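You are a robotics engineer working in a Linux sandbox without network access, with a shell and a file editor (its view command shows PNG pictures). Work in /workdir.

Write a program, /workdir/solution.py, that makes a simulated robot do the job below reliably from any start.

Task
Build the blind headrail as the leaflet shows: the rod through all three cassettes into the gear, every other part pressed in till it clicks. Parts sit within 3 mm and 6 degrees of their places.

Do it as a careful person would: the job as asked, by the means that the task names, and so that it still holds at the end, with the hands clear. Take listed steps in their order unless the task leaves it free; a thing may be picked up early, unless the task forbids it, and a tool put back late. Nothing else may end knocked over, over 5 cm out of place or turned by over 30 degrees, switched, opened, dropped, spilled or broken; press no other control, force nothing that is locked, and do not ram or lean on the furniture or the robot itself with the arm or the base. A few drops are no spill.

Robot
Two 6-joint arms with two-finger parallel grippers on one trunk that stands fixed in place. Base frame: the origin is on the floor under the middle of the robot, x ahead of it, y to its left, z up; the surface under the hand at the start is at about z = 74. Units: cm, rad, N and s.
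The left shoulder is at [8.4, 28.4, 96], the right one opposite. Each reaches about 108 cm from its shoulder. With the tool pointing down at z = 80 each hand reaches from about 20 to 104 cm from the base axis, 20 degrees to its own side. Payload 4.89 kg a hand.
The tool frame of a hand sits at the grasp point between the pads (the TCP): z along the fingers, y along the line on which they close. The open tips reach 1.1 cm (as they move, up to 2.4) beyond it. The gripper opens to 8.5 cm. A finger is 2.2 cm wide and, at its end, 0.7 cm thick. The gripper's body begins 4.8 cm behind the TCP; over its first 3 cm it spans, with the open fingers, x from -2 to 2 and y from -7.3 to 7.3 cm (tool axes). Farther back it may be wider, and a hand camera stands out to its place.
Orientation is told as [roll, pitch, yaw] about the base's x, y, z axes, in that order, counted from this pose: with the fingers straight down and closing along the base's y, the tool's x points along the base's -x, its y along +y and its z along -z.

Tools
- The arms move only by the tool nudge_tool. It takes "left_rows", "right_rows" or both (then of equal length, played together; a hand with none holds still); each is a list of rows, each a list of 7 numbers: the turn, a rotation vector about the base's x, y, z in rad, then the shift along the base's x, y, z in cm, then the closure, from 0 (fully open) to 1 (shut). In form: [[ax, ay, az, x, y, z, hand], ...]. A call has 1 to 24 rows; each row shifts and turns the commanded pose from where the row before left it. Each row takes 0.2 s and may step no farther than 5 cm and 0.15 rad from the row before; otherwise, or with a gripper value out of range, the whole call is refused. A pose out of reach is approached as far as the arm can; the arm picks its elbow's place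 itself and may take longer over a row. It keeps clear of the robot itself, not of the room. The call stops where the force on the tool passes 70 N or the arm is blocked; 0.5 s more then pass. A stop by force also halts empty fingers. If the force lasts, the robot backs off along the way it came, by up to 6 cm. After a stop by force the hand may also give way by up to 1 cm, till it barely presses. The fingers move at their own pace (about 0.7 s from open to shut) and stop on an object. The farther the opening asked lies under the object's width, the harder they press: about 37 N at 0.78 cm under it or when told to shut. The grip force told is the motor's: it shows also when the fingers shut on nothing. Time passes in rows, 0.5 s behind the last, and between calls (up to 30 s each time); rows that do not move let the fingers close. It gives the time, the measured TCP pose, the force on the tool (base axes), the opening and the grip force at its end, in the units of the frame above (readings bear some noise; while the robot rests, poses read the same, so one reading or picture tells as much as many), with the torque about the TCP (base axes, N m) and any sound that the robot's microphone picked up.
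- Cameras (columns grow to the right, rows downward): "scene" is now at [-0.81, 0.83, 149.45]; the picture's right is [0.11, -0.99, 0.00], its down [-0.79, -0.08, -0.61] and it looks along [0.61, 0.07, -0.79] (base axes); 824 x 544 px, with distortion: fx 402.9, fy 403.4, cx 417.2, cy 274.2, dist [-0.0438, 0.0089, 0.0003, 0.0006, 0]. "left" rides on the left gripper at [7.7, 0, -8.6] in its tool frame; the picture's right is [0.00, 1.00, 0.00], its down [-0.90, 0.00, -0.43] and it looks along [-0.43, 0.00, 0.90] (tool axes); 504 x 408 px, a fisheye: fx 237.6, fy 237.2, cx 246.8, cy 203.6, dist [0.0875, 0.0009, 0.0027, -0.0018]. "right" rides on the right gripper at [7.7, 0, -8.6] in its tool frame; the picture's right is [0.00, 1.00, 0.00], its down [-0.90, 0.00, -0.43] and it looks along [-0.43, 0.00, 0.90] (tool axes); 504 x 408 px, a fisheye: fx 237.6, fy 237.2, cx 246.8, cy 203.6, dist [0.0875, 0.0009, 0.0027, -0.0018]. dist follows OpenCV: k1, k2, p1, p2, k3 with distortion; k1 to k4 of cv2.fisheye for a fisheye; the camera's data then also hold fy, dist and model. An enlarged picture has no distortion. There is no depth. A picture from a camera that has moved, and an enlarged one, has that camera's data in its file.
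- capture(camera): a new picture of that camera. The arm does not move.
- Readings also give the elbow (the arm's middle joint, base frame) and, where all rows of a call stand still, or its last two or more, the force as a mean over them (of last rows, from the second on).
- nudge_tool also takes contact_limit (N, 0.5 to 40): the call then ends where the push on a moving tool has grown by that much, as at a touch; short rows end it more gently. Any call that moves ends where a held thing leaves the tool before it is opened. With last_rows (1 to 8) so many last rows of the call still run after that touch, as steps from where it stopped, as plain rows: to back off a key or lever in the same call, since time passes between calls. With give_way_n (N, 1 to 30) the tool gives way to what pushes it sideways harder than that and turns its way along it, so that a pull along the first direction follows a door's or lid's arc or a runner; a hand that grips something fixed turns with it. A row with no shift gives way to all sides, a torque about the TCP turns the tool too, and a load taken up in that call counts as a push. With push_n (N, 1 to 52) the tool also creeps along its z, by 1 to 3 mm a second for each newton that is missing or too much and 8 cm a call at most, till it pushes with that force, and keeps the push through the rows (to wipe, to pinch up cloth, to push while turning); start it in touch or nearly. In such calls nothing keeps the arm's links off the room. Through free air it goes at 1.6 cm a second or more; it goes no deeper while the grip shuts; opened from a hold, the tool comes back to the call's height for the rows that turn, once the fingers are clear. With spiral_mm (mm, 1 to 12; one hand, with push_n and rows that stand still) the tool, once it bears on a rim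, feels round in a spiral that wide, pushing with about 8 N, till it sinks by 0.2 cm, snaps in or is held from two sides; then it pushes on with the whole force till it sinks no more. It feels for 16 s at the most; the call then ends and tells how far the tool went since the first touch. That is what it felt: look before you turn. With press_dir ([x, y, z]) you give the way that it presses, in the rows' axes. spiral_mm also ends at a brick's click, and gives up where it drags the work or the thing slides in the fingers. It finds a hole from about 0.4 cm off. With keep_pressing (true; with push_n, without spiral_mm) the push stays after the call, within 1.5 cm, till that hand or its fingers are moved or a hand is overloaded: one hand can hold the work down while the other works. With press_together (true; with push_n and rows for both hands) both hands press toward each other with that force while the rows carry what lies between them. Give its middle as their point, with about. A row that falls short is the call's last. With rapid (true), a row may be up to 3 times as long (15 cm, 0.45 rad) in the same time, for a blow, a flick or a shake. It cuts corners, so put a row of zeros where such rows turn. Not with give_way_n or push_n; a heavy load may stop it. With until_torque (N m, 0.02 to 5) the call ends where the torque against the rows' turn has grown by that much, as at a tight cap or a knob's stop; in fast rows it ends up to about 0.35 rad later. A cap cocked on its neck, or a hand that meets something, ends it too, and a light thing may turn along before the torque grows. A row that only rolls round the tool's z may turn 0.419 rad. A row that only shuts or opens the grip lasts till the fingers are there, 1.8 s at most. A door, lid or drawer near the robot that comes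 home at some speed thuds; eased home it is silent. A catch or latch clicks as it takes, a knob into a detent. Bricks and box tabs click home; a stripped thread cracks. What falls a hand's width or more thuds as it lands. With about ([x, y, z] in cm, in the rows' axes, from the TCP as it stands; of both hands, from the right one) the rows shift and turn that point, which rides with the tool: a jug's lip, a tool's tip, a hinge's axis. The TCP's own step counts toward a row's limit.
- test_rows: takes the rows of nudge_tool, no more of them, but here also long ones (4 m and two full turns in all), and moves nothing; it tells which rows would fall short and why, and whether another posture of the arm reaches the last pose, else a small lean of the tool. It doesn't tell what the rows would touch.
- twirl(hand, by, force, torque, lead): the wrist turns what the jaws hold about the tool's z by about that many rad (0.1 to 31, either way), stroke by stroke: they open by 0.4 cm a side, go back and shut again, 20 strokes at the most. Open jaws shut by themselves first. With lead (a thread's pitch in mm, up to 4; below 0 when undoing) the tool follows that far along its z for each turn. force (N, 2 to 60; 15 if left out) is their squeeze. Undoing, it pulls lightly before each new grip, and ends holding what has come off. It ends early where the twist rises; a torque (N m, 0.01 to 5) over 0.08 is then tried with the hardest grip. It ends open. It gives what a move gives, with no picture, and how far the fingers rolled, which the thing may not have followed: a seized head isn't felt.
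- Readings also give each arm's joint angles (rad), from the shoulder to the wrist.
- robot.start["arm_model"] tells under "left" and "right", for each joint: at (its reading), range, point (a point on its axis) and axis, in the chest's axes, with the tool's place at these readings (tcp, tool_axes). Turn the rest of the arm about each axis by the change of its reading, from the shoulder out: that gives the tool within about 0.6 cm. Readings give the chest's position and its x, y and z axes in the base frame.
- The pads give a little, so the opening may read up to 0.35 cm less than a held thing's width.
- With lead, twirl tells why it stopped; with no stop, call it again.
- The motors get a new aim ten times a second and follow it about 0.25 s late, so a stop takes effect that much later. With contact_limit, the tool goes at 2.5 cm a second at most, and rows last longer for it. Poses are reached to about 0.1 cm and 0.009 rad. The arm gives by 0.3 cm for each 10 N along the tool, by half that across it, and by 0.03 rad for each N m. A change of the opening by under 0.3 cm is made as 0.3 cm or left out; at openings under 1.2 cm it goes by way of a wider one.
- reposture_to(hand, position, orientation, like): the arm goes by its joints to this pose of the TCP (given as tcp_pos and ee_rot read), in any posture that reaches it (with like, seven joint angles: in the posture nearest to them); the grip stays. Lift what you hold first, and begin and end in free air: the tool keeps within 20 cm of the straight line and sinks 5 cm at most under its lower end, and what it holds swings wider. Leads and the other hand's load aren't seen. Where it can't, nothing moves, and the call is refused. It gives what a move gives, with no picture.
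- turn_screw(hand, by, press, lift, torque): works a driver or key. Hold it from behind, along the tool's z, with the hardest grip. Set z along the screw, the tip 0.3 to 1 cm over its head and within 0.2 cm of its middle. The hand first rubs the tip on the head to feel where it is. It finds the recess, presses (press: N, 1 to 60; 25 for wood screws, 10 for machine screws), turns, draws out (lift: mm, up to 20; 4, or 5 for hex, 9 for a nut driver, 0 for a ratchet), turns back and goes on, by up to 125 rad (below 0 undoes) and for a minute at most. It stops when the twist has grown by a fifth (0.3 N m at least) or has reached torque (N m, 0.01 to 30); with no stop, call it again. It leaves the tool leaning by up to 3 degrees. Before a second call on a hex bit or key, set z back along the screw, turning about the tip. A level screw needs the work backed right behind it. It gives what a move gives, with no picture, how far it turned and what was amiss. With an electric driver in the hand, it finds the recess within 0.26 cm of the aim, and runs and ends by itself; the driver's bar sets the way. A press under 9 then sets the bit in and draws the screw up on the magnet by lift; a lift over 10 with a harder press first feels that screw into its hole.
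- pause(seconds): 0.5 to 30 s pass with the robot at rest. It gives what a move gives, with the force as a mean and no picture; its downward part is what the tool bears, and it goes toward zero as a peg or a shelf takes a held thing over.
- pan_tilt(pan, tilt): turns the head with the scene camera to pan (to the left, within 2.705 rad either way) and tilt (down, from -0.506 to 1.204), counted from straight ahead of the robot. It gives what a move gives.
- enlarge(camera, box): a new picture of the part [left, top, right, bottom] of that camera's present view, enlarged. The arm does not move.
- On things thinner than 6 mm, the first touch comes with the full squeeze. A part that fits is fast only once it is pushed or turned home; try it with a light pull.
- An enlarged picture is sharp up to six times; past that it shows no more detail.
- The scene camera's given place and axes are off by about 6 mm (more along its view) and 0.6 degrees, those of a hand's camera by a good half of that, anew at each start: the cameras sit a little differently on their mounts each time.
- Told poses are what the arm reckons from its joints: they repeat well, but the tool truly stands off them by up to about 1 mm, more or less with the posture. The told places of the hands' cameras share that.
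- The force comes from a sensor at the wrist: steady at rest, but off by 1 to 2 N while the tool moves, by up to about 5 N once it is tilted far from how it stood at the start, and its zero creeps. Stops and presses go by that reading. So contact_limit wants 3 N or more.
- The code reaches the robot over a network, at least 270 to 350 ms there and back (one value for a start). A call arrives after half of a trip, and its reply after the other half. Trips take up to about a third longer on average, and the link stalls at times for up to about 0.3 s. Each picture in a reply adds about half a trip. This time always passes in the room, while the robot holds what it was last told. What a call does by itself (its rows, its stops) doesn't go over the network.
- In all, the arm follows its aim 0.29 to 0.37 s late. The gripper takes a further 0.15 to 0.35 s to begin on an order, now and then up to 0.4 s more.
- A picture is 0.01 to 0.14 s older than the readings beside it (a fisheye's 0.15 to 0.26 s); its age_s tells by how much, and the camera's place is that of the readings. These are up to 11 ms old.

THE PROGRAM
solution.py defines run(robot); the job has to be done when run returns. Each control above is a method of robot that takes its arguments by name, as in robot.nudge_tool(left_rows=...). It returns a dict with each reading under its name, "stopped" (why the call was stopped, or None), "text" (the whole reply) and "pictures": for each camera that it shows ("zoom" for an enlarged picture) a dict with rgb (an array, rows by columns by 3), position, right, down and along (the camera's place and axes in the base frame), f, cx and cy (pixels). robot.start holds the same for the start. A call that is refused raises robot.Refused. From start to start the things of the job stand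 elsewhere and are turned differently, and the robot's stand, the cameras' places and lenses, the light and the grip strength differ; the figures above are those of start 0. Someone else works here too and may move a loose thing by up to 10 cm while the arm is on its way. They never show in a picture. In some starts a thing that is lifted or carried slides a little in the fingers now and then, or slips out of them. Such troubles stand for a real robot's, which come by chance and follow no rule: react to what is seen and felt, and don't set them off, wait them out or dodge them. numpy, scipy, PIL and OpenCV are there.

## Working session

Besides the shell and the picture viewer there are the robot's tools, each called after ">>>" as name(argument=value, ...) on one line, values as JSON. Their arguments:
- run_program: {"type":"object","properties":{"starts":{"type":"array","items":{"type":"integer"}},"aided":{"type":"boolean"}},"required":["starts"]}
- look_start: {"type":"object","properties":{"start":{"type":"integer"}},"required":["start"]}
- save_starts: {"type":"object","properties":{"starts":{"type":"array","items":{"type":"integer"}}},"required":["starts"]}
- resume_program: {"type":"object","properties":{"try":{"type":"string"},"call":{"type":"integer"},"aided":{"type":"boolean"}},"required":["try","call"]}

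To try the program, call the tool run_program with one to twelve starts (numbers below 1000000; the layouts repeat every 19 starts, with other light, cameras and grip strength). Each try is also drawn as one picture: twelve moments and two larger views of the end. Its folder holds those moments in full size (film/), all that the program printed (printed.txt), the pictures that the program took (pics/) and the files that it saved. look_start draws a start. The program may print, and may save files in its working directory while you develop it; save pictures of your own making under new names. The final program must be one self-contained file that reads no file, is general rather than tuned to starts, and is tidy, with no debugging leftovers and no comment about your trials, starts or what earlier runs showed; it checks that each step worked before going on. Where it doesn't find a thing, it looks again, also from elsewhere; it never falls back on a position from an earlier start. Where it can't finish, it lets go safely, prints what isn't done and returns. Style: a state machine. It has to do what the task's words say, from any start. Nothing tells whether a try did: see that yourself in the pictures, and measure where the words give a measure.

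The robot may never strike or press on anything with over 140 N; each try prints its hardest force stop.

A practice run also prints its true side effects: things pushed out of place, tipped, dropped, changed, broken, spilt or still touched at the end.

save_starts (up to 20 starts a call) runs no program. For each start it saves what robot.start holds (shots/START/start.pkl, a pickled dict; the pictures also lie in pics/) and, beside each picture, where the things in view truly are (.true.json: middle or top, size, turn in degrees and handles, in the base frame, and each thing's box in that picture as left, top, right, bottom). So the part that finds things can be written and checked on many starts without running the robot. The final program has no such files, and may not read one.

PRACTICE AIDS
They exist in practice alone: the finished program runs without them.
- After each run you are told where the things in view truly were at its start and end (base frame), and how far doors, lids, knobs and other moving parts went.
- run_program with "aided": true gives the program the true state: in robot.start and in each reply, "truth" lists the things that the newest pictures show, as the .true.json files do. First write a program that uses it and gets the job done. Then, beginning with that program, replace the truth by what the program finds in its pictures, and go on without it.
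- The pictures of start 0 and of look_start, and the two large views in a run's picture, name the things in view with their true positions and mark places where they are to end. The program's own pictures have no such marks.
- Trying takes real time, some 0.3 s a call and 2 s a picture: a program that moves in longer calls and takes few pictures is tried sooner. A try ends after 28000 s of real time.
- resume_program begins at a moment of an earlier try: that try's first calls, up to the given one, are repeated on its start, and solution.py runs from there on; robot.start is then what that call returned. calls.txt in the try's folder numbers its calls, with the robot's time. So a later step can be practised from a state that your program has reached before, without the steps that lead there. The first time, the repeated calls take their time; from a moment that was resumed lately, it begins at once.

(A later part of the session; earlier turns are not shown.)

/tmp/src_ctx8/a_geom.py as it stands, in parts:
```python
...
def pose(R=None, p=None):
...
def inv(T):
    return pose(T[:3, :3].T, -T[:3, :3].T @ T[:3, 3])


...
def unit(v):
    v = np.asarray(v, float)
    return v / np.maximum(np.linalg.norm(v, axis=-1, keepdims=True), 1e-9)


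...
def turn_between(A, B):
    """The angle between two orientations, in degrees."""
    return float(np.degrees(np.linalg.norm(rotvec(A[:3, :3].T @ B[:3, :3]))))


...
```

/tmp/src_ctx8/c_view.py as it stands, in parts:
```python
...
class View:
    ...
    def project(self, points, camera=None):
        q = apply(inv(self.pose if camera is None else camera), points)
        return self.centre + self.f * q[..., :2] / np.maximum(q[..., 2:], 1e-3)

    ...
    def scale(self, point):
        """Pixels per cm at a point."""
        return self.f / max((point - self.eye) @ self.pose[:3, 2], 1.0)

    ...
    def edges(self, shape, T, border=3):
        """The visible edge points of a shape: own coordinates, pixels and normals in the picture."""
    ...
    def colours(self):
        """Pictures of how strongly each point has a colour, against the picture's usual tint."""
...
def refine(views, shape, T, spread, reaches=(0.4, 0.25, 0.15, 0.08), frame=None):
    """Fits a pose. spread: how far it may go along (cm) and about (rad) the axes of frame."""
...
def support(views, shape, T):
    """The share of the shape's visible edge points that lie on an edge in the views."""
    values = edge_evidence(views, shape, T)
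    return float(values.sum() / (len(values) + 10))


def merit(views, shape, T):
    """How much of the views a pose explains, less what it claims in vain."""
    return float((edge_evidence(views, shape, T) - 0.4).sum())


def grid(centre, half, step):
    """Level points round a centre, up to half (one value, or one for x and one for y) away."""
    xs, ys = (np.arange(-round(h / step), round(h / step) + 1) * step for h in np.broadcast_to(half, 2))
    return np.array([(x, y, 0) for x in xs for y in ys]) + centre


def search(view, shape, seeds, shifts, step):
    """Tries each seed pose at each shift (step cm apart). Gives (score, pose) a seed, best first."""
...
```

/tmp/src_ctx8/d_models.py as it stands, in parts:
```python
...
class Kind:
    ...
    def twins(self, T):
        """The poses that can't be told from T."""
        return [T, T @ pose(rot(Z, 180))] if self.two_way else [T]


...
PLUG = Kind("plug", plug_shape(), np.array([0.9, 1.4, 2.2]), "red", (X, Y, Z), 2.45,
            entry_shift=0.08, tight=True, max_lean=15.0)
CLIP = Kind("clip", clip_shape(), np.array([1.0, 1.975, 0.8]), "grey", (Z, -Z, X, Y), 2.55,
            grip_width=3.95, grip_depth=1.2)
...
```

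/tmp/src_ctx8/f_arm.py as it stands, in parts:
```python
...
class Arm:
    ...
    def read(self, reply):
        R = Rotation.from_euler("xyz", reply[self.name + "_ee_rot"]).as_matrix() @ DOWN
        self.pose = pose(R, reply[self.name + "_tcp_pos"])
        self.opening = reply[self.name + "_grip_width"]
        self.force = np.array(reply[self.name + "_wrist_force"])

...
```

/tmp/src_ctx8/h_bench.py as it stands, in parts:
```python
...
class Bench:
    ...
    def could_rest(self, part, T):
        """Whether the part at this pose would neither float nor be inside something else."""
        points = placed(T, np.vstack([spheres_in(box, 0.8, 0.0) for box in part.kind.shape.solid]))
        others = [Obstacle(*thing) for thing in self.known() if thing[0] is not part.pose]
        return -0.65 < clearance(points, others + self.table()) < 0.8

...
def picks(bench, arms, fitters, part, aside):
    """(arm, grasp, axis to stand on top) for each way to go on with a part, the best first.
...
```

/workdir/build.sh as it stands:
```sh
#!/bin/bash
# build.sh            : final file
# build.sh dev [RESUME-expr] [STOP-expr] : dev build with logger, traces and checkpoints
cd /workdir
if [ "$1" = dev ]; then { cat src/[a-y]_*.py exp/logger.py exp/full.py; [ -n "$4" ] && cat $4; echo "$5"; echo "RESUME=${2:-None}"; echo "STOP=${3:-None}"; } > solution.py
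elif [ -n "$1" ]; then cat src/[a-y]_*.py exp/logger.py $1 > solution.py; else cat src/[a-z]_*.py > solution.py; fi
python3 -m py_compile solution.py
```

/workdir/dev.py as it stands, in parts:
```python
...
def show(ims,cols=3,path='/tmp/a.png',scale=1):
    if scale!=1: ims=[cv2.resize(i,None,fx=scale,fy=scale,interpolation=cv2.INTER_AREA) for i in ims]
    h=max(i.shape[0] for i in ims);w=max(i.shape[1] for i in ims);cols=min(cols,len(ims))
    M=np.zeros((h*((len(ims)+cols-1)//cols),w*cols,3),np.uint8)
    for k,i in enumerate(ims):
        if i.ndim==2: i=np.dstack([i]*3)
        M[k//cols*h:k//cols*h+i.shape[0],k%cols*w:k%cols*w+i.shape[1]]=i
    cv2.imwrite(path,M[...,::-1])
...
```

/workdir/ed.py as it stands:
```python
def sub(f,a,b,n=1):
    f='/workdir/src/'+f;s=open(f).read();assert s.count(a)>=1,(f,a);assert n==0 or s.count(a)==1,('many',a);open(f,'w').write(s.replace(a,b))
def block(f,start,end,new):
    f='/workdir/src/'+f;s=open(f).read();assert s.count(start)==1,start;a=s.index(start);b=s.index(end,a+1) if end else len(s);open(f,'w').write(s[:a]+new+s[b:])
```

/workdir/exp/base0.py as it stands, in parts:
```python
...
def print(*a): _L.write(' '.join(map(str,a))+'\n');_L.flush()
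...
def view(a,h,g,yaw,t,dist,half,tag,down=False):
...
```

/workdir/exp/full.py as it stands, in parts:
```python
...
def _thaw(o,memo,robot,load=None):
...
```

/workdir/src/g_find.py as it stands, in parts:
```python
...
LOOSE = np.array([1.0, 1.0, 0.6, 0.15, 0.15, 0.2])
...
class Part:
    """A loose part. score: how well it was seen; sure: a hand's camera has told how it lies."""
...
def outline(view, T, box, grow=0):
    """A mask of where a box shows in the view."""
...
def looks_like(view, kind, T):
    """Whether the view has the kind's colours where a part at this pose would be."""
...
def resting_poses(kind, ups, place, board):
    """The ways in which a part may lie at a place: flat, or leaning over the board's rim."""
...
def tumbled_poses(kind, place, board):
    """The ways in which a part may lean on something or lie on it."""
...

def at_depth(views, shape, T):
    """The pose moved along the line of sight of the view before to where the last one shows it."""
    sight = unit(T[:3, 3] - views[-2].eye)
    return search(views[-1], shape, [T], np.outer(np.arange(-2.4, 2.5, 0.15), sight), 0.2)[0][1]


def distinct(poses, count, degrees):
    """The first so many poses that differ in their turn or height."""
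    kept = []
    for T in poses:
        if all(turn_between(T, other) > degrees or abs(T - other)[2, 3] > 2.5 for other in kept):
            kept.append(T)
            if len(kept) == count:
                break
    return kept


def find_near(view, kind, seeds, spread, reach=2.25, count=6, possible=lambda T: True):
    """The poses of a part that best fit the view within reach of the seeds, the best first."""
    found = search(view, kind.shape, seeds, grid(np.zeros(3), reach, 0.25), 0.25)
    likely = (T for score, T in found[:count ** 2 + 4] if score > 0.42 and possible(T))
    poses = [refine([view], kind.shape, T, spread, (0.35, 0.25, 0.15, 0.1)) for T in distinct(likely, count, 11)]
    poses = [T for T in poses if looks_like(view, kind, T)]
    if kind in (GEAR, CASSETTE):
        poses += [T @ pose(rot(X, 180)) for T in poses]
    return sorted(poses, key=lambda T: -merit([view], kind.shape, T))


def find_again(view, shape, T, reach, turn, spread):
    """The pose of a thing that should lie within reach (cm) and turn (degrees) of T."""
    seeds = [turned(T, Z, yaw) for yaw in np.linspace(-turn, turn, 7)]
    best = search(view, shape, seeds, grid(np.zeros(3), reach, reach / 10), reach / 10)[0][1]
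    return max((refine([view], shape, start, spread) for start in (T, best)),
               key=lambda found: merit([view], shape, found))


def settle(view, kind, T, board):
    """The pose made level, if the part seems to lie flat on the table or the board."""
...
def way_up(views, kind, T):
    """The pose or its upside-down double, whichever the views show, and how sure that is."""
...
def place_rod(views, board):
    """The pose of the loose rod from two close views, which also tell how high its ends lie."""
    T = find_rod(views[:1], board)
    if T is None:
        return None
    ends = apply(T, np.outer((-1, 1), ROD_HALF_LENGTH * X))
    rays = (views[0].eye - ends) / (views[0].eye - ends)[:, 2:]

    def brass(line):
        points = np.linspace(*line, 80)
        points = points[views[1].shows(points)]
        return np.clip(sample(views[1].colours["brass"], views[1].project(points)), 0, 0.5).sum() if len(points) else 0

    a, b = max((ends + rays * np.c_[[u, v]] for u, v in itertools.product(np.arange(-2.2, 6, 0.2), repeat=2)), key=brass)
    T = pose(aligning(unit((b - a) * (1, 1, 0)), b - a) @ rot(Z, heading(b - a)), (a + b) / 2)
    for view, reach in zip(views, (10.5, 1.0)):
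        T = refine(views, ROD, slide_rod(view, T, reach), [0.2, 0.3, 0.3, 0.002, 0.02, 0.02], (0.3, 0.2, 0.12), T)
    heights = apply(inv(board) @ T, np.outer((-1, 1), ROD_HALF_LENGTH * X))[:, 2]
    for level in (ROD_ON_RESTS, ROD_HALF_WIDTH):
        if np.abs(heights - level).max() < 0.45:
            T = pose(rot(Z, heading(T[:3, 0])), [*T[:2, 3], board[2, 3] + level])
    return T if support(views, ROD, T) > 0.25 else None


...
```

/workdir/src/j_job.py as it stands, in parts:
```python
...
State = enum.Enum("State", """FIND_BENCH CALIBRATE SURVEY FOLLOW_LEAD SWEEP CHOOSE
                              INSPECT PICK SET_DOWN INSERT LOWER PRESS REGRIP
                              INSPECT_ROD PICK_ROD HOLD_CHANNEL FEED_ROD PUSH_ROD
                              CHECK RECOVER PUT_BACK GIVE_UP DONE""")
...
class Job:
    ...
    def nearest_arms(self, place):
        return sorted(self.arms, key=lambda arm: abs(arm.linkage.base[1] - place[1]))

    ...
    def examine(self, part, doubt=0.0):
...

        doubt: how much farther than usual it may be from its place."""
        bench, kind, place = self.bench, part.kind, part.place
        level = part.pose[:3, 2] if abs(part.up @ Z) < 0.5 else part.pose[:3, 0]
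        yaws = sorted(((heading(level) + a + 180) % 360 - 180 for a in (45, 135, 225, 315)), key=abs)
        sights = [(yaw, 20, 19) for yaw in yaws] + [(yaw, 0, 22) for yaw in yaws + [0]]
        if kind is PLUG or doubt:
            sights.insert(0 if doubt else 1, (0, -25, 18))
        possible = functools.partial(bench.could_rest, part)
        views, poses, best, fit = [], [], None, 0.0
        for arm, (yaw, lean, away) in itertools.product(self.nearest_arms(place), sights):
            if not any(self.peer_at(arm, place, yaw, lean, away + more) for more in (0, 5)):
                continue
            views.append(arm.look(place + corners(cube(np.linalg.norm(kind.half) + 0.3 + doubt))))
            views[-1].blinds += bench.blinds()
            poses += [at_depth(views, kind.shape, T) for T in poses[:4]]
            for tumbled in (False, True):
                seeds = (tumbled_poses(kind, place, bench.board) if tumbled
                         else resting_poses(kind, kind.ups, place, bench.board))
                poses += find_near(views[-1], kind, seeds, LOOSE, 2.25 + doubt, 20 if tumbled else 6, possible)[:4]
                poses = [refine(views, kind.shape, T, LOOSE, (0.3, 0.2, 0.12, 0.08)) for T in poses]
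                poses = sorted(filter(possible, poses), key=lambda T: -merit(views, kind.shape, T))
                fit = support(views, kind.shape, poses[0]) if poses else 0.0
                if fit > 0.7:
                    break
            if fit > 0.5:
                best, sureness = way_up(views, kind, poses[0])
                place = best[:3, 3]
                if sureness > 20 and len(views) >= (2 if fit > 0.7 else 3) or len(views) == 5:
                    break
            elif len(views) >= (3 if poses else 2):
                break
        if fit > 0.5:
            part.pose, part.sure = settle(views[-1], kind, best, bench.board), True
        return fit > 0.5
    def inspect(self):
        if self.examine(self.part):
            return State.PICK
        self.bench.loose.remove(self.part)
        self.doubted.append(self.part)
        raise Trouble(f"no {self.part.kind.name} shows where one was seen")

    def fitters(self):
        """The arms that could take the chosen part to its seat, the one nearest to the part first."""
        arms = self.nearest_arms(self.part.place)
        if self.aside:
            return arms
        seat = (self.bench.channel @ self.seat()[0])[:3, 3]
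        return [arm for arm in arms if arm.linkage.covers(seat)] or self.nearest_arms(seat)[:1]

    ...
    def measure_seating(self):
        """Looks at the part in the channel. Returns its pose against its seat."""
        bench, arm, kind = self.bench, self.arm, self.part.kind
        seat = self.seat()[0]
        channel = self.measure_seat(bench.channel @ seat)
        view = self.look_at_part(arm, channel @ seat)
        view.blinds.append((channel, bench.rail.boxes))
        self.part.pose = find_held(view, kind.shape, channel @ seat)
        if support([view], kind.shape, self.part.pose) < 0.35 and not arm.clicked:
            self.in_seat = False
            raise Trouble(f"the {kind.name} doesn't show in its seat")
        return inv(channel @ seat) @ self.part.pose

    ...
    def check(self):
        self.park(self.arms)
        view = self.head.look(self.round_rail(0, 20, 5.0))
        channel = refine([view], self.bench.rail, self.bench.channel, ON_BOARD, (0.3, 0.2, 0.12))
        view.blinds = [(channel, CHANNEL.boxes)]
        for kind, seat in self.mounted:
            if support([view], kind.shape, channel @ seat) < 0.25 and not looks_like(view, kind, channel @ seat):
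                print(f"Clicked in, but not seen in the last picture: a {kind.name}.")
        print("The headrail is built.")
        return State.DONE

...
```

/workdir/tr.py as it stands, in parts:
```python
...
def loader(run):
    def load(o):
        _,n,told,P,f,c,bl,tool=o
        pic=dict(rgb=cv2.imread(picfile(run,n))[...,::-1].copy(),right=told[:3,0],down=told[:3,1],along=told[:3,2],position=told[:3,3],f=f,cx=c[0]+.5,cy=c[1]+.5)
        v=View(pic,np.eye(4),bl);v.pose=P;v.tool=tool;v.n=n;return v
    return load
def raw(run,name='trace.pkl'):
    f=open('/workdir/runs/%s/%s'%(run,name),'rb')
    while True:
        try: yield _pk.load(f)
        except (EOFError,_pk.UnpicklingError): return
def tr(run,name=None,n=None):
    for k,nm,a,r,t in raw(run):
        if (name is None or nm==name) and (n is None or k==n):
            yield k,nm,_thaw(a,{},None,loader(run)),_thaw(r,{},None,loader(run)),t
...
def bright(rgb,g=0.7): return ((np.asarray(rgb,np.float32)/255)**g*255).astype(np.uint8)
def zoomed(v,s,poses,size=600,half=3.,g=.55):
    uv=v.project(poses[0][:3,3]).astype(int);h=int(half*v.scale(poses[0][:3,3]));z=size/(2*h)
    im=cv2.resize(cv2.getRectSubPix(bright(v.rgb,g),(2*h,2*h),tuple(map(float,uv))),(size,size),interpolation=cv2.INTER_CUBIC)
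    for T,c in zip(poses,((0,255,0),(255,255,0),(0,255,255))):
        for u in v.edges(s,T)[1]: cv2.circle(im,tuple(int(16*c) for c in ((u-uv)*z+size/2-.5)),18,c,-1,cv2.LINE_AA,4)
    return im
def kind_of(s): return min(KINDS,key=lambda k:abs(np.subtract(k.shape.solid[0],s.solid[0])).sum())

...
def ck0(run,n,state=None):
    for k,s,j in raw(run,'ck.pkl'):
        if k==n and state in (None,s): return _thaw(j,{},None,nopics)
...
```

```bash
cd /workdir && sed -i 's/if np.abs(heights - level).max() < 0.45:/if np.abs(heights - level).max() < 0.27:/' src/g_find.py && cat > /tmp/t31.py <<'EOF'
exec(open('/workdir/tr.py').read())
import glob,collections
res=collections.defaultdict(list)
for run in sorted(os.path.basename(d) for d in glob.glob('/workdir/runs/025_*')):
    st=[(k,s) for k,s,j in raw(run,'ck.pkl')]
    for k,nm,a,r,t in raw(run):
        if nm!='find_held': continue
        s=[s for n,s in st if n<k][-1]
        if s not in('PRESS','REGRIP'): continue
        a=_thaw(a,{},None,loader(run));v,shape,T=a;kind=kind_of(shape)
        q=min((x for x in t if kind.name in x['name']),key=lambda x:np.linalg.norm(r[:3,3]-x['centre']));d=np.linalg.norm(r[:3,3]-q['centre'])
        inside=outline(v,r,(-.8*kind.half,.8*kind.half))
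        c=(v.colours[kind.colour][inside]>.2).mean() if kind.colour in('red','blue') else 0
        res[kind.name].append((round(support([v],shape,r),2),int(looks_like(v,kind,r)),round(float(c),2),round(float(d),1)))
for k,v in res.items(): print(k,sorted(v))
EOF
python3 /tmp/t31.py
```

```text
gear [(0.72, 1, 0.0, 0.2), (0.73, 1, 0.0, 0.2), (0.75, 1, 0.0, 0.1), (0.75, 1, 0.0, 0.1), (0.75, 1, 0.0, 0.1), (0.76, 1, 0.0, 0.1), (0.76, 1, 0.0, 0.2), (0.76, 1, 0.0, 0.2), (0.76, 1, 0.0, 0.2), (0.77, 1, 0.0, 0.0), (0.79, 1, 0.0, 0.0), (0.79, 1, 0.0, 0.1), (0.81, 1, 0.0, 0.1), (0.84, 1, 0.0, 0.1)]
cassette [(0.65, 0, 0.34, 0.1), (0.67, 0, 0.3, 0.1), (0.67, 0, 0.41, 0.1), (0.68, 0, 0.31, 0.1), (0.68, 0, 0.31, 0.1), (0.68, 0, 0.33, 0.1), (0.69, 0, 0.32, 0.1), (0.7, 0, 0.3, 0.1), (0.7, 0, 0.31, 0.1), (0.7, 0, 0.4, 0.1), (0.71, 0, 0.33, 0.1), (0.71, 0, 0.33, 0.1), (0.72, 0, 0.31, 0.1), (0.74, 0, 0.32, 0.0), (0.74, 0, 0.33, 0.1), (0.76, 0, 0.33, 0.1), (0.77, 0, 0.31, 0.1), (0.78, 0, 0.32, 0.1), (0.78, 0, 0.33, 0.1), (0.78, 0, 0.33, 0.1), (0.78, 0, 0.36, 0.1), (0.78, 0, 0.39, 0.1), (0.78, 0, 0.4, 0.1), (0.79, 0, 0.31, 0.0), (0.79, 0, 0.36, 0.1), (0.79, 0, 0.4, 0.0), (0.8, 0, 0.33, 0.1), (0.8, 0, 0.38, 0.1), (0.81, 0, 0.33, 0.1), (0.81, 0, 0.41, 0.1), (0.82, 0, 0.33, 0.1), (0.82, 0, 0.33, 0.1), (0.82, 0, 0.33, 0.1), (0.82, 0, 0.33, 0.1), (0.82, 0, 0.34, 0.1), (0.83, 0, 0.38, 0.1)]
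plug [(0.36, 0, 0.0, 5.1), (0.38, 0, 0.0, 5.2), (0.38, 0, 0.0, 5.2), (0.77, 1, 1.0, 0.2), (0.83, 1, 0.97, 0.1), (0.85, 1, 0.96, 0.1)]
clip [(0.83, 1, 0.0, 0.1), (0.84, 1, 0.0, 0.1), (0.85, 1, 0.0, 0.1), (0.85, 1, 0.0, 0.1), (0.85, 1, 0.0, 0.1), (0.85, 1, 0.0, 0.2), (0.86, 1, 0.0, 0.1), (0.86, 1, 0.0, 0.1), (0.87, 1, 0.0, 0.1), (0.88, 1, 0.0, 0.1)]
```

```bash
cd /workdir && cat > /tmp/e3.py <<'EOF'
exec(open('/workdir/ed.py').read())
sub('j_job.py','''        if support([view], kind.shape, self.part.pose) < 0.35 and not arm.clicked:
''','''        shows = support([view], kind.shape, self.part.pose) > 0.35
        if not (arm.clicked or shows and (kind is not PLUG or looks_like(view, kind, self.part.pose))):
''')
block('j_job.py','        for kind, seat in self.mounted:','        return State.DONE','''        unseen = [kind.name for kind, seat in self.mounted
                  if support([view], kind.shape, channel @ seat) < 0.25 and not looks_like(view, kind, channel @ seat)]
        print(f"Pressed in, but not seen in its seat: {', '.join(unseen)}." if unseen else "The headrail is built.")
''')
EOF
python3 /tmp/e3.py; ./build.sh; grep -v '^   \[' runs/025_start104/out.txt | cut -c1-200 | awk '/TEST DROP/{n=NR} {a[NR]=$0} END{for(i=n;i<n+60;i++)print a[i]}'
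```

```text
PRINT INSERT: TEST DROP
== RECOVER call 668 t 1277.5 real 1533 clip [51.7  32.75 75.69] x[0.99 0.13 0.  ] z[-0. -0.  1.]
== SURVEY call 672 t 1285.3 real 1537 clip [51.7  32.75 75.69] x[0.99 0.13 0.  ] z[-0. -0.  1.]
  > changes 0.3s [[(55.1), (8.9)], [(56.4), (-2.9)], [(56.6), (19.2)], [(48.8), (31.5)], [(50.4), (8.7)], [(58.4), (12.1)]]
  > find_parts 3.6s []
== CHOOSE call 681 t 1290.5 real 1552 clip [51.7  32.75 75.69] x[0.99 0.13 0.  ] z[-0. -0.  1.]
== FOLLOW_LEAD call 681 t 1290.5 real 1552 clip [51.7  32.75 75.69] x[0.99 0.13 0.  ] z[-0. -0.  1.]
  > find_near 0.2s clip 90 [0.5, 0.45, 0.35, 0.27]
  > find_near 13.4s clip 9216 [0.73, 0.57, 0.58, 0.54]
  > way_up 0.0s clip sure inf sup 0.74 [56.53  6.95 81.19] x[-0.97 -0.03 -0.26] z[-0.    1.   -0.08] TRUE d=[ 0.73 -2.25  4.19] yaw -76.0 tilt 33
  > find_near 0.1s clip 90 [0.54]
  > find_near 13.6s clip 9216 [0.57, 0.48, 0.47, 0.4]
  > way_up 0.0s clip sure inf sup 0.52 [55.52  6.43 76.62] x[0.   1.   0.01] z[ 1.   -0.   -0.05] TRUE d=[-0.28 -2.77 -0.38] yaw -76.0 tilt 33
  > find_near 0.2s clip 90 [0.4, 0.34, 0.3, 0.0]
  > find_near 14.0s clip 9216 [0.6, 0.61, 0.46, 0.51]
  > way_up 0.0s clip sure inf sup 0.60 [56.56  6.44 76.49] x[-0.01 -0.16  0.99] z[ 0.   -0.99 -0.16] TRUE d=[ 0.76 -2.76 -0.51] yaw -76.0 tilt 33
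== CHOOSE call 690 t 1341.2 real 1623 clip [51.7  32.75 75.69] x[0.99 0.13 0.  ] z[-0. -0.  1.]
== PICK call 690 t 1341.2 real 1623 clip [56.56  6.44 76.49] x[-0.01 -0.16  0.99] z[ 0.   -0.99 -0.16]
  > find_again 0.0s clip sup 0.25 moved [-0.25  0.02 -0.  ] 0.4deg TRUE d=[ 0.51 -2.73 -0.52] yaw -76.0 tilt 33
== INSPECT call 694 t 1366.0 real 1640 clip [56.56  6.44 76.49] x[-0.01 -0.16  0.99] z[ 0.   -0.99 -0.16]
  > find_near 0.1s clip 90 [0.1, 0.03]
  > find_near 9.2s clip 9216 [0.57, 0.47, 0.45, 0.42]
  > way_up 0.0s clip sure inf sup 0.50 [56.15  7.94 78.5 ] x[-0.74  0.   -0.68] z[ 0.61  0.44 -0.66] TRUE d=[ 0.35 -1.26  1.5 ] yaw -76.0 tilt 33
  > find_near 0.1s clip 90 [0.56, 0.37, 0.0, 0.13]
  > find_near 9.3s clip 9216 [0.59, 0.55, 0.45, 0.41]
  > find_near 0.1s clip 90 [0.54, 0.43, 0.39, 0.22]
  > find_near 9.1s clip 9216 [0.74, 0.61, 0.62, 0.64]
  > way_up 0.0s clip sure inf sup 0.50 [55.48  8.95 76.68] x[-0.22  0.97  0.12] z[0.61 0.04 0.79] TRUE d=[-0.32 -0.25 -0.32] yaw -76.0 tilt 33
== PICK call 704 t 1403.2 real 1693 clip [55.48  8.95 76.68] x[-0.22  0.97  0.12] z[0.61 0.04 0.79]
PRINT PICK: the hand can't get at the clip
== RECOVER call 704 t 1403.2 real 1697 clip [55.48  8.95 76.68] x[-0.22  0.97  0.12] z[0.61 0.04 0.79]
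== SURVEY call 708 t 1425.8 real 1708 clip [55.48  8.95 76.68] x[-0.22  0.97  0.12] z[0.61 0.04 0.79]
  > changes 0.3s [[(45.0), (56.0)]]
  > find_parts 3.6s []
== CHOOSE call 717 t 1431.5 real 1722 clip [55.48  8.95 76.68] x[-0.22  0.97  0.12] z[0.61 0.04 0.79]
== FOLLOW_LEAD call 717 t 1431.5 real 1722 clip [55.48  8.95 76.68] x[-0.22  0.97  0.12] z[0.61 0.04 0.79]
  > find_near 0.1s clip 90 []
  > find_near 13.3s clip 9216 [0.47, 0.39, 0.39, 0.36]
  > find_near 0.1s clip 90 []
  > find_near 13.8s clip 9216 [0.46, 0.43, 0.42, 0.42]
== CHOOSE call 723 t 1464.6 real 1769 clip [55.48  8.95 76.68] x[-0.22  0.97  0.12] z[0.61 0.04 0.79]
== FOLLOW_LEAD call 723 t 1464.6 real 1769 clip [55.48  8.95 76.68] x[-0.22  0.97  0.12] z[0.61 0.04 0.79]
  > find_near 0.1s clip 90 [0.24, 0.18, 0.08, 0.07]
  > find_near 14.0s clip 9216 [0.73, 0.6, 0.64, 0.57]
  > way_up 0.0s clip sure inf sup 0.76 [56.37 -0.65 80.68] x[ 0.97  0.03 -0.26] z[ 0.   -0.99 -0.11] TRUE d=[ 0.57 -9.85  3.68] yaw -76.0 tilt 33
  > find_near 0.2s clip 90 [0.58, 0.42, 0.18, 0.18]
  > find_near 14.1s clip 9216 [0.61, 0.63, 0.57, 0.56]
  > way_up 0.0s clip sure inf sup 0.65 [57.37 -2.81 76.35] x[-0.04 -0.01  1.  ] z[-1.    0.01 -0.04] TRUE d=[  1.57 -12.01  -0.65] yaw -76.0 tilt 33
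  > find_near 0.2s clip 90 [0.14]
  > find_near 13.6s clip 9216 [0.64, 0.54, 0.39, 0.38]
  > way_up 0.0s clip sure inf sup 0.55 [57.37 -2.82 76.35] x[-0.05  0.    1.  ] z[-1.    0.01 -0.05] TRUE d=[  1.57 -12.02  -0.65] yaw -76.0 tilt 33
== CHOOSE call 734 t 1526.2 real 1853 clip [55.48  8.95 76.68] x[-0.22  0.97  0.12] z[0.61 0.04 0.79]
== PICK call 734 t 1526.2 real 1853 clip [57.37 -2.82 76.35] x[-0.05  0.    1.  ] z[-1.    0.01 -0.05]
PRINT PICK: the hand can't get at the clip
== RECOVER call 734 t 1526.2 real 1860 clip [57.37 -2.82 76.35] x[-0.05  0.    1.  ] z[-1.    0.01 -0.05]
== SURVEY call 738 t 1556.3 real 1874 clip [57.37 -2.82 76.35] x[-0.05  0.    1.  ] z[-1.    0.01 -0.05]
  > changes 0.3s [[(46.7), (-44.1)]]
  > find_parts 3.6s []
== CHOOSE call 747 t 1560.9 real 1888 clip [57.37 -2.82 76.35] x[-0.05  0.    1.  ] z[-1.    0.01 -0.05]
== FOLLOW_LEAD call 747 t 1560.9 real 1888 clip [57.37 -2.82 76.35] x[-0.05  0.    1.  ] z[-1.    0.01 -0.05]
```

```bash
cd /workdir && cat > /tmp/t32.py <<'EOF'
exec(open('/workdir/tr.py').read())
import glob,pickle
# collect examine episodes that needed tumbled search
eps=[]
for run in sorted(os.path.basename(d) for d in glob.glob('/workdir/runs/025_*')):
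    st=[(k,s) for k,s,j in raw(run,'ck.pkl')]
    groups={}
    for k,nm,a,r,t in raw(run):
        if nm!='find_near': continue
        n,s=[(n,s) for n,s in st if n<k][-1]
        if s not in('INSPECT','FOLLOW_LEAD'): continue
        groups.setdefault((n,s),[]).append((k,a,t))
    for (n,s),g in groups.items():
        ks=[k for k,a,t in g]
        if len(ks)>len(set(ks)):
            kind=_thaw(g[0][1],{},None,nopics)[1];place=_thaw(g[0][1],{},None,nopics)[2][0][:3,3]
            c=[x for k,a,t in g for x in t if kind.name in x['name']]
            q=min(c,key=lambda x:np.linalg.norm(place-x['centre'])) if c else None
            print(run,n,s,kind.name,sorted(set(ks)),np.round(place,1),q and (q['centre'],q['yaw'],q['tilt'],round(float(np.linalg.norm((place-q['centre'])[:2])),1)))
EOF
python3 /tmp/t32.py | cut -c1-190 | awk '{c[$1]++; if(c[$1]<=16)print}'
```

```text
025_start103 324 FOLLOW_LEAD cassette [327, 330] [57.3 10.2 76.3] ([56.1, 10.0, 79.6], 70.0, 90, 1.3)
025_start103 701 INSPECT clip [704, 708] [47.6 30.3 75.7] ([47.6, 30.3, 75.7], 98.0, 0, 0.0)
025_start103 756 INSPECT clip [759, 762] [50.9 18.5 75.7] ([50.9, 18.4, 75.7], -65.0, 180, 0.1)
025_start103 879 FOLLOW_LEAD clip [882, 885] [58.5  5.9 75.7] ([57.2, 5.8, 78.8], -108.0, 150, 1.3)
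025_start103 898 INSPECT clip [901, 904] [57.3  5.9 75.7] ([57.2, 5.8, 78.8], -108.0, 150, 0.1)
025_start103 917 INSPECT clip [920, 923] [57.2  5.8 75.7] ([57.2, 5.8, 78.8], -108.0, 150, 0.0)
025_start103 935 INSPECT clip [938, 941] [57.2  5.8 75.7] ([57.2, 5.8, 78.8], -108.0, 150, 0.0)
025_start103 953 INSPECT clip [956, 959] [57.2  5.8 75.7] ([57.2, 5.8, 78.8], -108.0, 150, 0.1)
025_start103 971 INSPECT clip [974, 977] [57.2  5.8 75.7] ([57.2, 5.8, 78.8], -108.0, 150, 0.0)
025_start103 989 INSPECT clip [992, 995] [57.2  5.8 75.7] ([57.2, 5.8, 78.8], -108.0, 150, 0.0)
025_start104 254 INSPECT cassette [257, 260] [ 45.7 -21.1  76.3] ([43.5, -30.4, 76.3], -139.0, 90, 9.5)
025_start104 681 FOLLOW_LEAD clip [684, 687, 690] [55.1  8.9 75.7] ([55.8, 9.2, 77.0], -76.0, 33, 0.8)
025_start104 694 INSPECT clip [697, 700, 704] [56.6  6.4 75.7] ([55.8, 9.2, 77.0], -76.0, 33, 2.9)
025_start104 717 FOLLOW_LEAD clip [720, 723] [45.  56.  74.8] ([48.7, 39.1, 75.2], 14.0, 13, 17.3)
025_start104 723 FOLLOW_LEAD clip [728, 731, 734] [56.4 -2.9 75.7] ([55.8, 9.2, 77.0], -76.0, 33, 12.1)
025_start104 747 FOLLOW_LEAD clip [750, 753, 756] [ 46.7 -44.1  75.2] ([55.8, 9.2, 77.0], -76.0, 33, 54.1)
025_start104 756 FOLLOW_LEAD clip [761, 764, 767] [56.6 19.2 75.7] ([55.8, 9.2, 77.0], -76.0, 33, 10.1)
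025_start104 771 INSPECT clip [774, 777, 781] [56.4 17.3 75.7] ([55.8, 9.2, 77.0], -76.0, 33, 8.1)
025_start104 794 FOLLOW_LEAD clip [797, 800, 803] [48.8 31.5 75.7] ([48.7, 39.1, 75.2], 14.0, 13, 7.6)
025_start104 889 FOLLOW_LEAD clip [892, 895, 898] [55.9 19.6 75.7] ([55.7, 9.1, 77.0], -77.0, 32, 10.5)
025_start104 898 FOLLOW_LEAD clip [903, 906, 909] [56.3 -1.8 75.7] ([55.7, 9.1, 77.0], -77.0, 32, 10.9)
025_start104 909 FOLLOW_LEAD clip [914, 917, 920] [55.6  9.1 75.7] ([55.7, 9.1, 77.0], -77.0, 32, 0.1)
025_start104 933 FOLLOW_LEAD clip [936, 939, 942] [56.2 15.1 75.7] ([55.7, 9.1, 77.0], -77.0, 32, 6.0)
025_start104 1028 FOLLOW_LEAD clip [1031, 1034] [56.3 -4.8 75.7] ([55.7, 9.1, 77.0], -78.0, 32, 13.9)
025_start104 1038 INSPECT clip [1041, 1044, 1048] [56.7 -6.1 75.7] ([55.7, 9.1, 77.0], -78.0, 32, 15.2)
025_start106 198 FOLLOW_LEAD cassette [201, 204] [56.  19.7 76.3] ([52.9, 19.0, 80.4], 47.0, 0, 3.2)
025_start106 230 FOLLOW_LEAD cassette [233, 236, 239] [44.6 18.1 76.3] ([44.3, 19.3, 76.9], 96.0, 90, 1.2)
025_start106 479 INSPECT cassette [482, 485] [ 56.3 -38.8  75.8] ([50.4, -41.7, 75.4], 0.0, 90, 6.6)
025_start106 546 FOLLOW_LEAD cassette [549, 552] [50.   0.6 76.3] ([50.9, 0.2, 79.1], -90.0, 55, 1.0)
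025_start107 153 INSPECT gear [156, 159] [61.8 22.5 76.5] ([61.7, 22.5, 76.6], 118.0, 90, 0.1)
025_start107 303 FOLLOW_LEAD cassette [306, 309] [68.6 26.1 76.3] ([66.7, 25.2, 79.1], -90.0, 51, 2.1)
025_start107 574 FOLLOW_LEAD cassette [577, 580] [68.8  4.7 76.3] ([66.8, 4.7, 79.2], 90.0, 59, 2.0)
025_start108 57 INSPECT gear [60, 63] [53.   8.7 76.5] ([51.2, 18.1, 76.5], -91.0, 90, 9.6)
025_start108 539 INSPECT cassette [542, 545, 549] [ 40.2 -11.1  76.3] ([39.8, -10.9, 76.9], -85.0, 71, 0.4)
025_start109 192 INSPECT cassette [195, 198] [ 58.5 -18.3  76.3] ([64.7, -18.6, 76.3], -4.0, 90, 6.2)
025_start111 258 FOLLOW_LEAD cassette [261, 264, 267] [57.7 13.7 76.3] ([55.9, 13.3, 79.5], 143.0, 90, 1.8)
025_start111 465 FOLLOW_LEAD cassette [468, 471, 474, 478] [58.5 -5.7 76.3] ([56.7, -5.6, 79.2], 90.0, 56, 1.8)
025_start111 1157 FOLLOW_LEAD clip [1160, 1163] [58.   9.4 75.7] ([57.5, 10.3, 77.1], 102.0, 46, 1.0)
025_start111 1305 FOLLOW_LEAD clip [1308, 1311, 1314] [57.3 -0.8 75.7] ([56.2, -1.1, 77.2], 79.0, 108, 1.1)
```

```bash
cd /workdir && cat > /tmp/t33.py <<'EOF'
exec(open('/workdir/tr.py').read())
run='025_start104';ims=[]
for n in (684,687,690,914,917,920):
    k,nm,a,r,t=next(tr(run,'find_near',n));ims.append(cv2.resize(bright(a[0].rgb),(480,400)))
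show(ims,3)
EOF
python3 /tmp/t33.py
```

```text
(no output)
```

View /tmp/a.png

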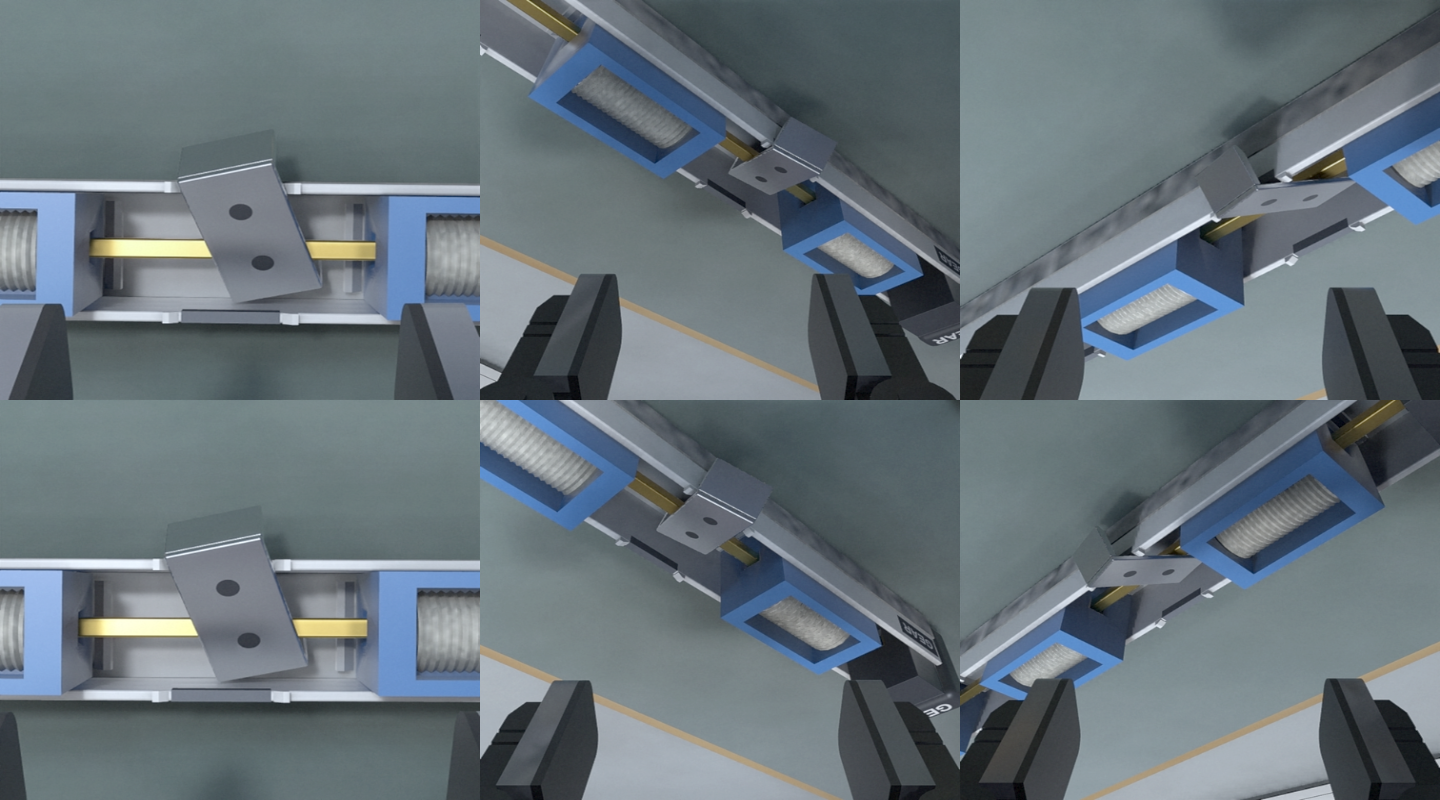

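```bash
cd /workdir && cat > /tmp/t34.py <<'EOF'
exec(open('/workdir/tr.py').read())
import time
run='025_start104'
job=ck0(run,681,'FOLLOW_LEAD');b=job.bench
V=[next(tr(run,'find_near',n))[2][0] for n in (684,687,690)]
T0=pose(np.column_stack([unit(np.array([-0.22,0.97,0.12])),unit(np.cross([0.61,0.04,0.79],[-0.22,0.97,0.12])),unit(np.array([0.61,0.04,0.79]))]),(55.8,9.2,77.0))
T0[:3,:3]=Rotation.from_matrix(T0[:3,:3]).as_matrix()
T=refine(V,CLIP.shape,T0,LOOSE,(.3,.2,.12,.08));print(np.round(T,2),support(V,CLIP.shape,T),merit(V,CLIP.shape,T),[round(support([v],CLIP.shape,T),2) for v in V],[len(v.edges(CLIP.shape,T)[0]) for v in V])
part=Part(CLIP,pose(None,(55.1,8.9,76.9)),0)
print('could_rest',b.could_rest(part,T),[looks_like(v,CLIP,T) for v in V])
seeds=tumbled_poses(CLIP,part.place,b.board)
for v in V:
    found=search(v,CLIP.shape,seeds,grid(np.zeros(3),3.75,.25),.25)
    near=[(i,round(s,2),round(min(turn_between(P,Q) for Q in CLIP.twins(T))),np.round((P-T)[:3,3],1)) for i,(s,P) in enumerate(found) if min(turn_between(P,Q) for Q in CLIP.twins(T))<14 and np.linalg.norm(v.project(P[:3,3])-v.project(T[:3,3]))<.7*v.scale(T[:3,3])]
    print([round(s,2) for s,_ in found[:400:50]],near[:4])
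show([zoomed(v,CLIP.shape,[T],480) for v in V],3)
EOF
python3 /tmp/t34.py
```

```text
[[-0.24 -0.81  0.54 55.75]
 [ 0.95 -0.3  -0.02  9.13]
 [ 0.17  0.51  0.84 76.97]
 [ 0.    0.    0.    1.  ]] 0.827633989355288 218.67226265635458 [0.82, 0.73, 0.84] [172, 165, 155]
could_rest True [np.True_, np.True_, np.True_]
[0.81, 0.69, 0.67, 0.65, 0.64, 0.62, 0.61, 0.61] [(390, 0.6, 9, array([-0.1,  0. ,  0.1])), (482, 0.58, 9, array([-0.1,  0. ,  1.6])), (1161, 0.52, 6, array([ 0.1,  0. , -0.1])), (1796, 0.49, 6, array([0.1, 0. , 1.4]))]
[0.71, 0.59, 0.57, 0.55, 0.54, 0.53, 0.52, 0.51] [(159, 0.55, 6, array([ 0.1,  0. , -0.1])), (212, 0.53, 6, array([-0.6, -1. ,  1.4])), (224, 0.53, 9, array([-0.1,  0. ,  0.1])), (769, 0.47, 9, array([-0.9, -1. ,  1.6]))]
[0.68, 0.6, 0.58, 0.57, 0.55, 0.54, 0.54, 0.53] [(336, 0.53, 6, array([ 0.1, -0.2, -0.1])), (620, 0.5, 6, array([-1.1,  0.8,  1.4])), (2928, 0.41, 6, array([-2.1,  1.5,  2.9])), (4644, 0.37, 6, array([-2.9,  2.3,  4.2]))]
```

View /tmp/a.png

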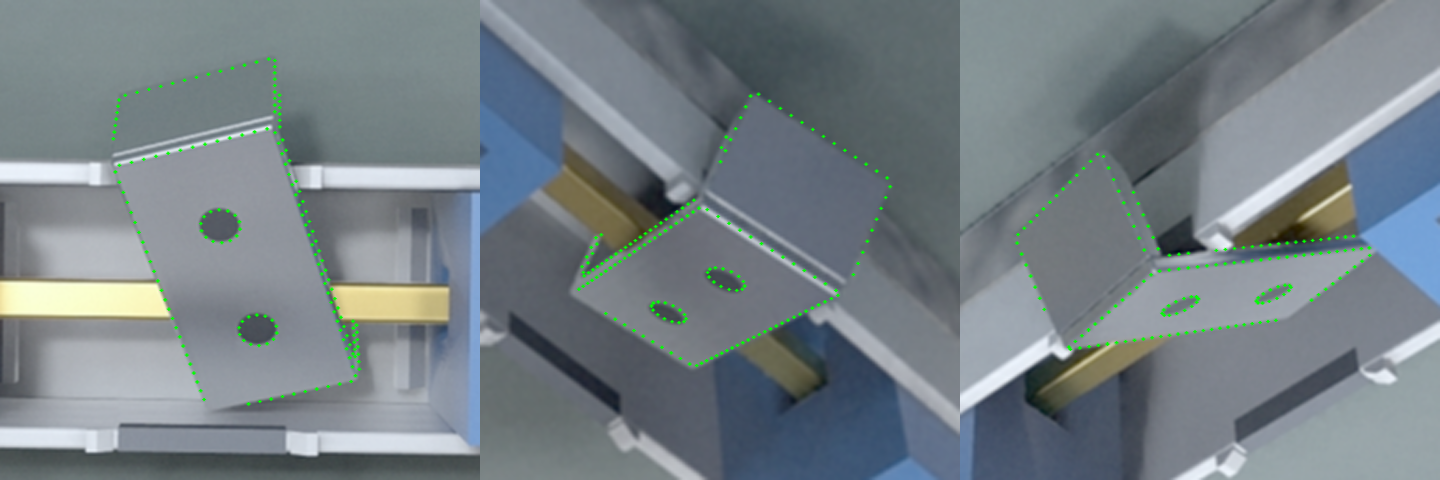

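```bash
cd /workdir && cat > /tmp/e4.py <<'EOF'
exec(open('/workdir/ed.py').read())
sub('g_find.py','found[:count ** 2 + 4]','found[:7 * count]')
sub('g_find.py','''def find_again(''','''def fit_part(views, kind, poses, place, reach, board, possible):
    """The poses of a part that best fit all views. poses are those that fitted before the last view."""
    poses = poses + [at_depth(views[-2], views[-1], kind.shape, T) for T in poses[:4]]
    for tumbled in (False, True):
        seeds = tumbled_poses(kind, place, board) if tumbled else resting_poses(kind, kind.ups, place, board)
        new = find_near(views[-1], kind, seeds, LOOSE, reach, 160 if tumbled else 6, possible)[:6 if tumbled else 4]
        new += [at_depth(views[-1], view, kind.shape, T) for T in new for view in views[-2:-1] if tumbled]
        poses = [refine(views, kind.shape, T, LOOSE, (0.3, 0.2, 0.12, 0.08)) for T in poses + new]
        poses = sorted(filter(possible, poses), key=lambda T: -merit(views, kind.shape, T))[:8]
        if poses and support(views, kind.shape, poses[0]) > 0.7:
            break
    return poses


def find_again(''')
block('g_find.py','def at_depth(','def distinct','''def at_depth(first, second, shape, T):
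    """The pose moved along the first view's line of sight to where the second view shows it."""
    sight = unit(T[:3, 3] - first.eye)
    return search(second, shape, [T], np.outer(np.arange(-2.4, 2.5, 0.15), sight), 0.2)[0][1]


''')
block('j_job.py','            poses += [at_depth(views','            if fit > 0.5:\n                best','''            poses = fit_part(views, kind, poses, place, 2.25 + doubt, bench.board, possible)
            fit = support(views, kind.shape, poses[0]) if poses else 0.0
''')
EOF
python3 /tmp/e4.py; ./build.sh; cat > /tmp/t35.py <<'EOF'
exec(open('/workdir/tr.py').read())
import time,sys
EP=[('103',324,'FOLLOW_LEAD',[327,330]),('103',879,'FOLLOW_LEAD',[882,885]),('104',681,'FOLLOW_LEAD',[684,687,690]),('104',694,'INSPECT',[697,700,704]),('104',909,'FOLLOW_LEAD',[914,917,920]),('104',723,'FOLLOW_LEAD',[728,731,734]),('104',756,'FOLLOW_LEAD',[761,764,767]),('104',1028,'FOLLOW_LEAD',[1031,1034]),
('104',747,'FOLLOW_LEAD',[750,753,756]),('106',198,'FOLLOW_LEAD',[201,204]),('106',230,'FOLLOW_LEAD',[233,236,239]),('108',539,'INSPECT',[542,545,549]),('111',258,'FOLLOW_LEAD',[261,264,267]),('111',465,'FOLLOW_LEAD',[468,471,474,478]),('111',1157,'FOLLOW_LEAD',[1160,1163]),('111',1305,'FOLLOW_LEAD',[1308,1311,1314])]
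for r,n,s,ks in EP[int(sys.argv[1])::2]:
    run='025_start'+r;job=ck0(run,n,s);b=job.bench;V=[];poses=[];out=[]
    for k in ks:
        _,_,a,_,t=next(tr(run,'find_near',k));v,kind=a[:2];place=a[2][0][:3,3].copy();V.append(v)
        part=job.part if s=='INSPECT' else Part(kind,pose(None,place),0)
        t0=time.process_time();poses=fit_part(V,kind,poses,place,a[4],b.board,functools.partial(b.could_rest,part))
        c=[x for x in t if kind.name in x['name']]
        if poses:
            d=min([np.linalg.norm(poses[0][:3,3]-x['centre']) for x in c],default=99)
            out.append('%.2f m%d d%.1f %.0fs'%(support(V,kind.shape,poses[0]),merit(V,kind.shape,poses[0]),d,time.process_time()-t0))
        else: out.append('-')
    print(r,n,kind.name,out,flush=True)
EOF
(python3 /tmp/t35.py 0 > /tmp/o0 2>&1 & python3 /tmp/t35.py 1 > /tmp/o1 2>&1; wait); cat /tmp/o0 /tmp/o1
```

```text
103 324 cassette ['0.89 m55 d0.1 17s', '0.83 m159 d0.1 0s']
104 681 clip ['0.68 m27 d1.9 17s', '0.79 m143 d0.1 17s', '0.83 m223 d0.1 1s']
104 909 clip ['0.70 m29 d5.6 18s', '0.82 m128 d0.1 18s', '0.82 m191 d0.1 0s']
104 756 clip ['0.68 m36 d10.7 16s', '0.54 m16 d9.2 16s', '0.53 m18 d8.1 16s']
104 747 clip ['0.53 m15 d55.4 16s', '0.39 m2 d57.2 16s', '0.31 m-29 d55.4 16s']
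106 230 cassette ['0.90 m56 d0.1 18s', '0.80 m146 d0.1 0s', '0.79 m222 d0.1 0s']
111 258 cassette ['0.89 m54 d0.1 16s', '0.80 m103 d0.1 0s', '0.82 m176 d0.1 1s']
111 1157 clip ['0.92 m79 d0.4 17s', '0.89 m127 d0.0 0s']
103 879 clip ['0.78 m46 d0.5 17s', '0.76 m76 d0.1 16s']
104 694 clip ['0.87 m85 d0.1 12s', '0.85 m154 d0.1 0s', '0.84 m205 d0.1 1s']
104 723 clip ['0.69 m30 d11.8 18s', '0.65 m44 d12.1 18s', '0.55 m39 d12.1 17s']
104 1028 clip ['0.75 m33 d16.0 16s', '0.49 m19 d12.6 15s']
106 198 cassette ['-', '0.91 m164 d0.0 16s']
108 539 cassette ['0.60 m56 d0.5 11s', '0.56 m87 d0.0 11s', '0.86 m312 d0.1 1s']
111 465 cassette ['0.84 m97 d0.1 18s', '0.82 m161 d0.1 0s', '0.82 m228 d0.1 0s', '0.81 m328 d0.0 1s']
111 1305 clip ['0.73 m32 d5.5 17s', '0.77 m47 d0.2 17s', '0.80 m80 d0.1 0s']
```

```bash
cd /workdir && cat > /tmp/t36.py <<'EOF'
import glob,re,numpy as np,collections
res=collections.defaultdict(list)
for f in sorted(glob.glob('/workdir/runs/02[0-5]_*/out.txt')):
    last=None;n=0
    for l in open(f):
        if l.startswith('==') and last:
            m=re.search(r'way_up \S+ (\w+) sure \S+ sup (\S+).*TRUE d=\[(.*?)\]',last)
            if m: res[m[1],bool(np.linalg.norm([float(x) for x in m[3].split()])<.45)].append((float(m[2]),f.split('/')[-2]))
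            last=None
        if '> way_up' in l: last=l
for k,v in sorted(res.items()):
    v.sort();print(k,len(v),[(a,b[1:3]+'_'+b[9:]) for a,b in (v[:7] if k[1] else v[-7:])])
EOF
python3 /tmp/t36.py
```

```text
('cassette', False) 2 [(0.52, '24_108'), (0.57, '24_108')]
('cassette', True) 188 [(0.66, '21_6'), (0.69, '22_16'), (0.72, '23_100'), (0.72, '25_106'), (0.73, '25_103'), (0.75, '20_3'), (0.75, '25_104')]
('clip', False) 22 [(0.61, '24_103'), (0.62, '23_100'), (0.71, '25_104'), (0.71, '25_104'), (0.72, '23_108'), (0.75, '25_104'), (0.78, '24_103')]
('clip', True) 122 [(0.63, '22_11'), (0.63, '25_111'), (0.7, '22_14'), (0.7, '23_101'), (0.7, '24_105'), (0.71, '21_6'), (0.71, '23_101')]
('gear', True) 79 [(0.63, '21_6'), (0.69, '21_0'), (0.72, '25_108'), (0.73, '20_0'), (0.73, '23_101'), (0.74, '24_101'), (0.75, '21_9')]
('plug', True) 59 [(0.76, '23_105'), (0.78, '23_100'), (0.81, '25_111'), (0.82, '22_8'), (0.83, '21_4'), (0.84, '22_5'), (0.85, '21_10')]
```

```bash
cd /workdir && cat > /tmp/e5.py <<'EOF'
exec(open('/workdir/ed.py').read())
block('j_job.py','            if fit > 0.5:\n                best','    def inspect(self)','''            if fit > 0.5:
                best, sureness = way_up(views, kind, poses[0])
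                if fit > 0.8 or len(views) > 1:
                    place = best[:3, 3]
                if sureness > 20 and len(views) >= (2 if fit > 0.7 else 4) or len(views) == 5:
                    break
            elif len(views) >= (3 if poses else 2):
                break
        if fit < 0.57:
            return False
        part.pose, part.sure = settle(views[-1], kind, best, bench.board), True
        return True

''')
EOF
python3 /tmp/e5.py; ./build.sh; cat > /tmp/t37.py <<'EOF'
exec(open('/workdir/tr.py').read())
import time,sys,pickle
EP=[('103',879,'FOLLOW_LEAD',[882,885]),('104',681,'FOLLOW_LEAD',[684,687,690])]
P={}
for r,n,s,ks in EP:
    run='025_start'+r;job=ck0(run,n,s);b=job.bench;V=[];poses=[];out=[]
    for k in ks:
        _,_,a,_,t=next(tr(run,'find_near',k));v,kind=a[:2];place=a[2][0][:3,3].copy();V.append(v)
        part=Part(kind,pose(None,place),0)
        poses=fit_part(V,kind,poses,place,a[4],b.board,functools.partial(b.could_rest,part))
    part=Part(kind,poses[0],1,True);b.loose.append(part);b.unclear=[];job.part=part;job.aside=False;P[r]=poses[0]
    t0=time.time();o=list(picks(b,job.nearest_arms(part.place),job.fitters(),part,False))
    print(r,np.round(inv(b.channel)@part.pose,2),part.up,len(o),time.time()-t0)
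    if r=='103': show([zoomed(v,kind.shape,[poses[0]],480,4.) for v in V],3)
pickle.dump(P,open('/tmp/perched.pkl','wb'))
EOF
python3 /tmp/t37.py
```

```text
103 [[-0.91  0.4  -0.11  7.4 ]
 [ 0.28  0.79  0.54  0.74]
 [ 0.3   0.46 -0.84  3.83]
 [ 0.    0.    0.    1.  ]] [-0. -0. -1.] 0 44.50206971168518
104 [[-0.95  0.3   0.03 -5.98]
 [-0.24 -0.81  0.53 -0.66]
 [ 0.18  0.5   0.84  2.09]
 [ 0.    0.    0.    1.  ]] [0. 0. 1.] 0 3.919422149658203
```

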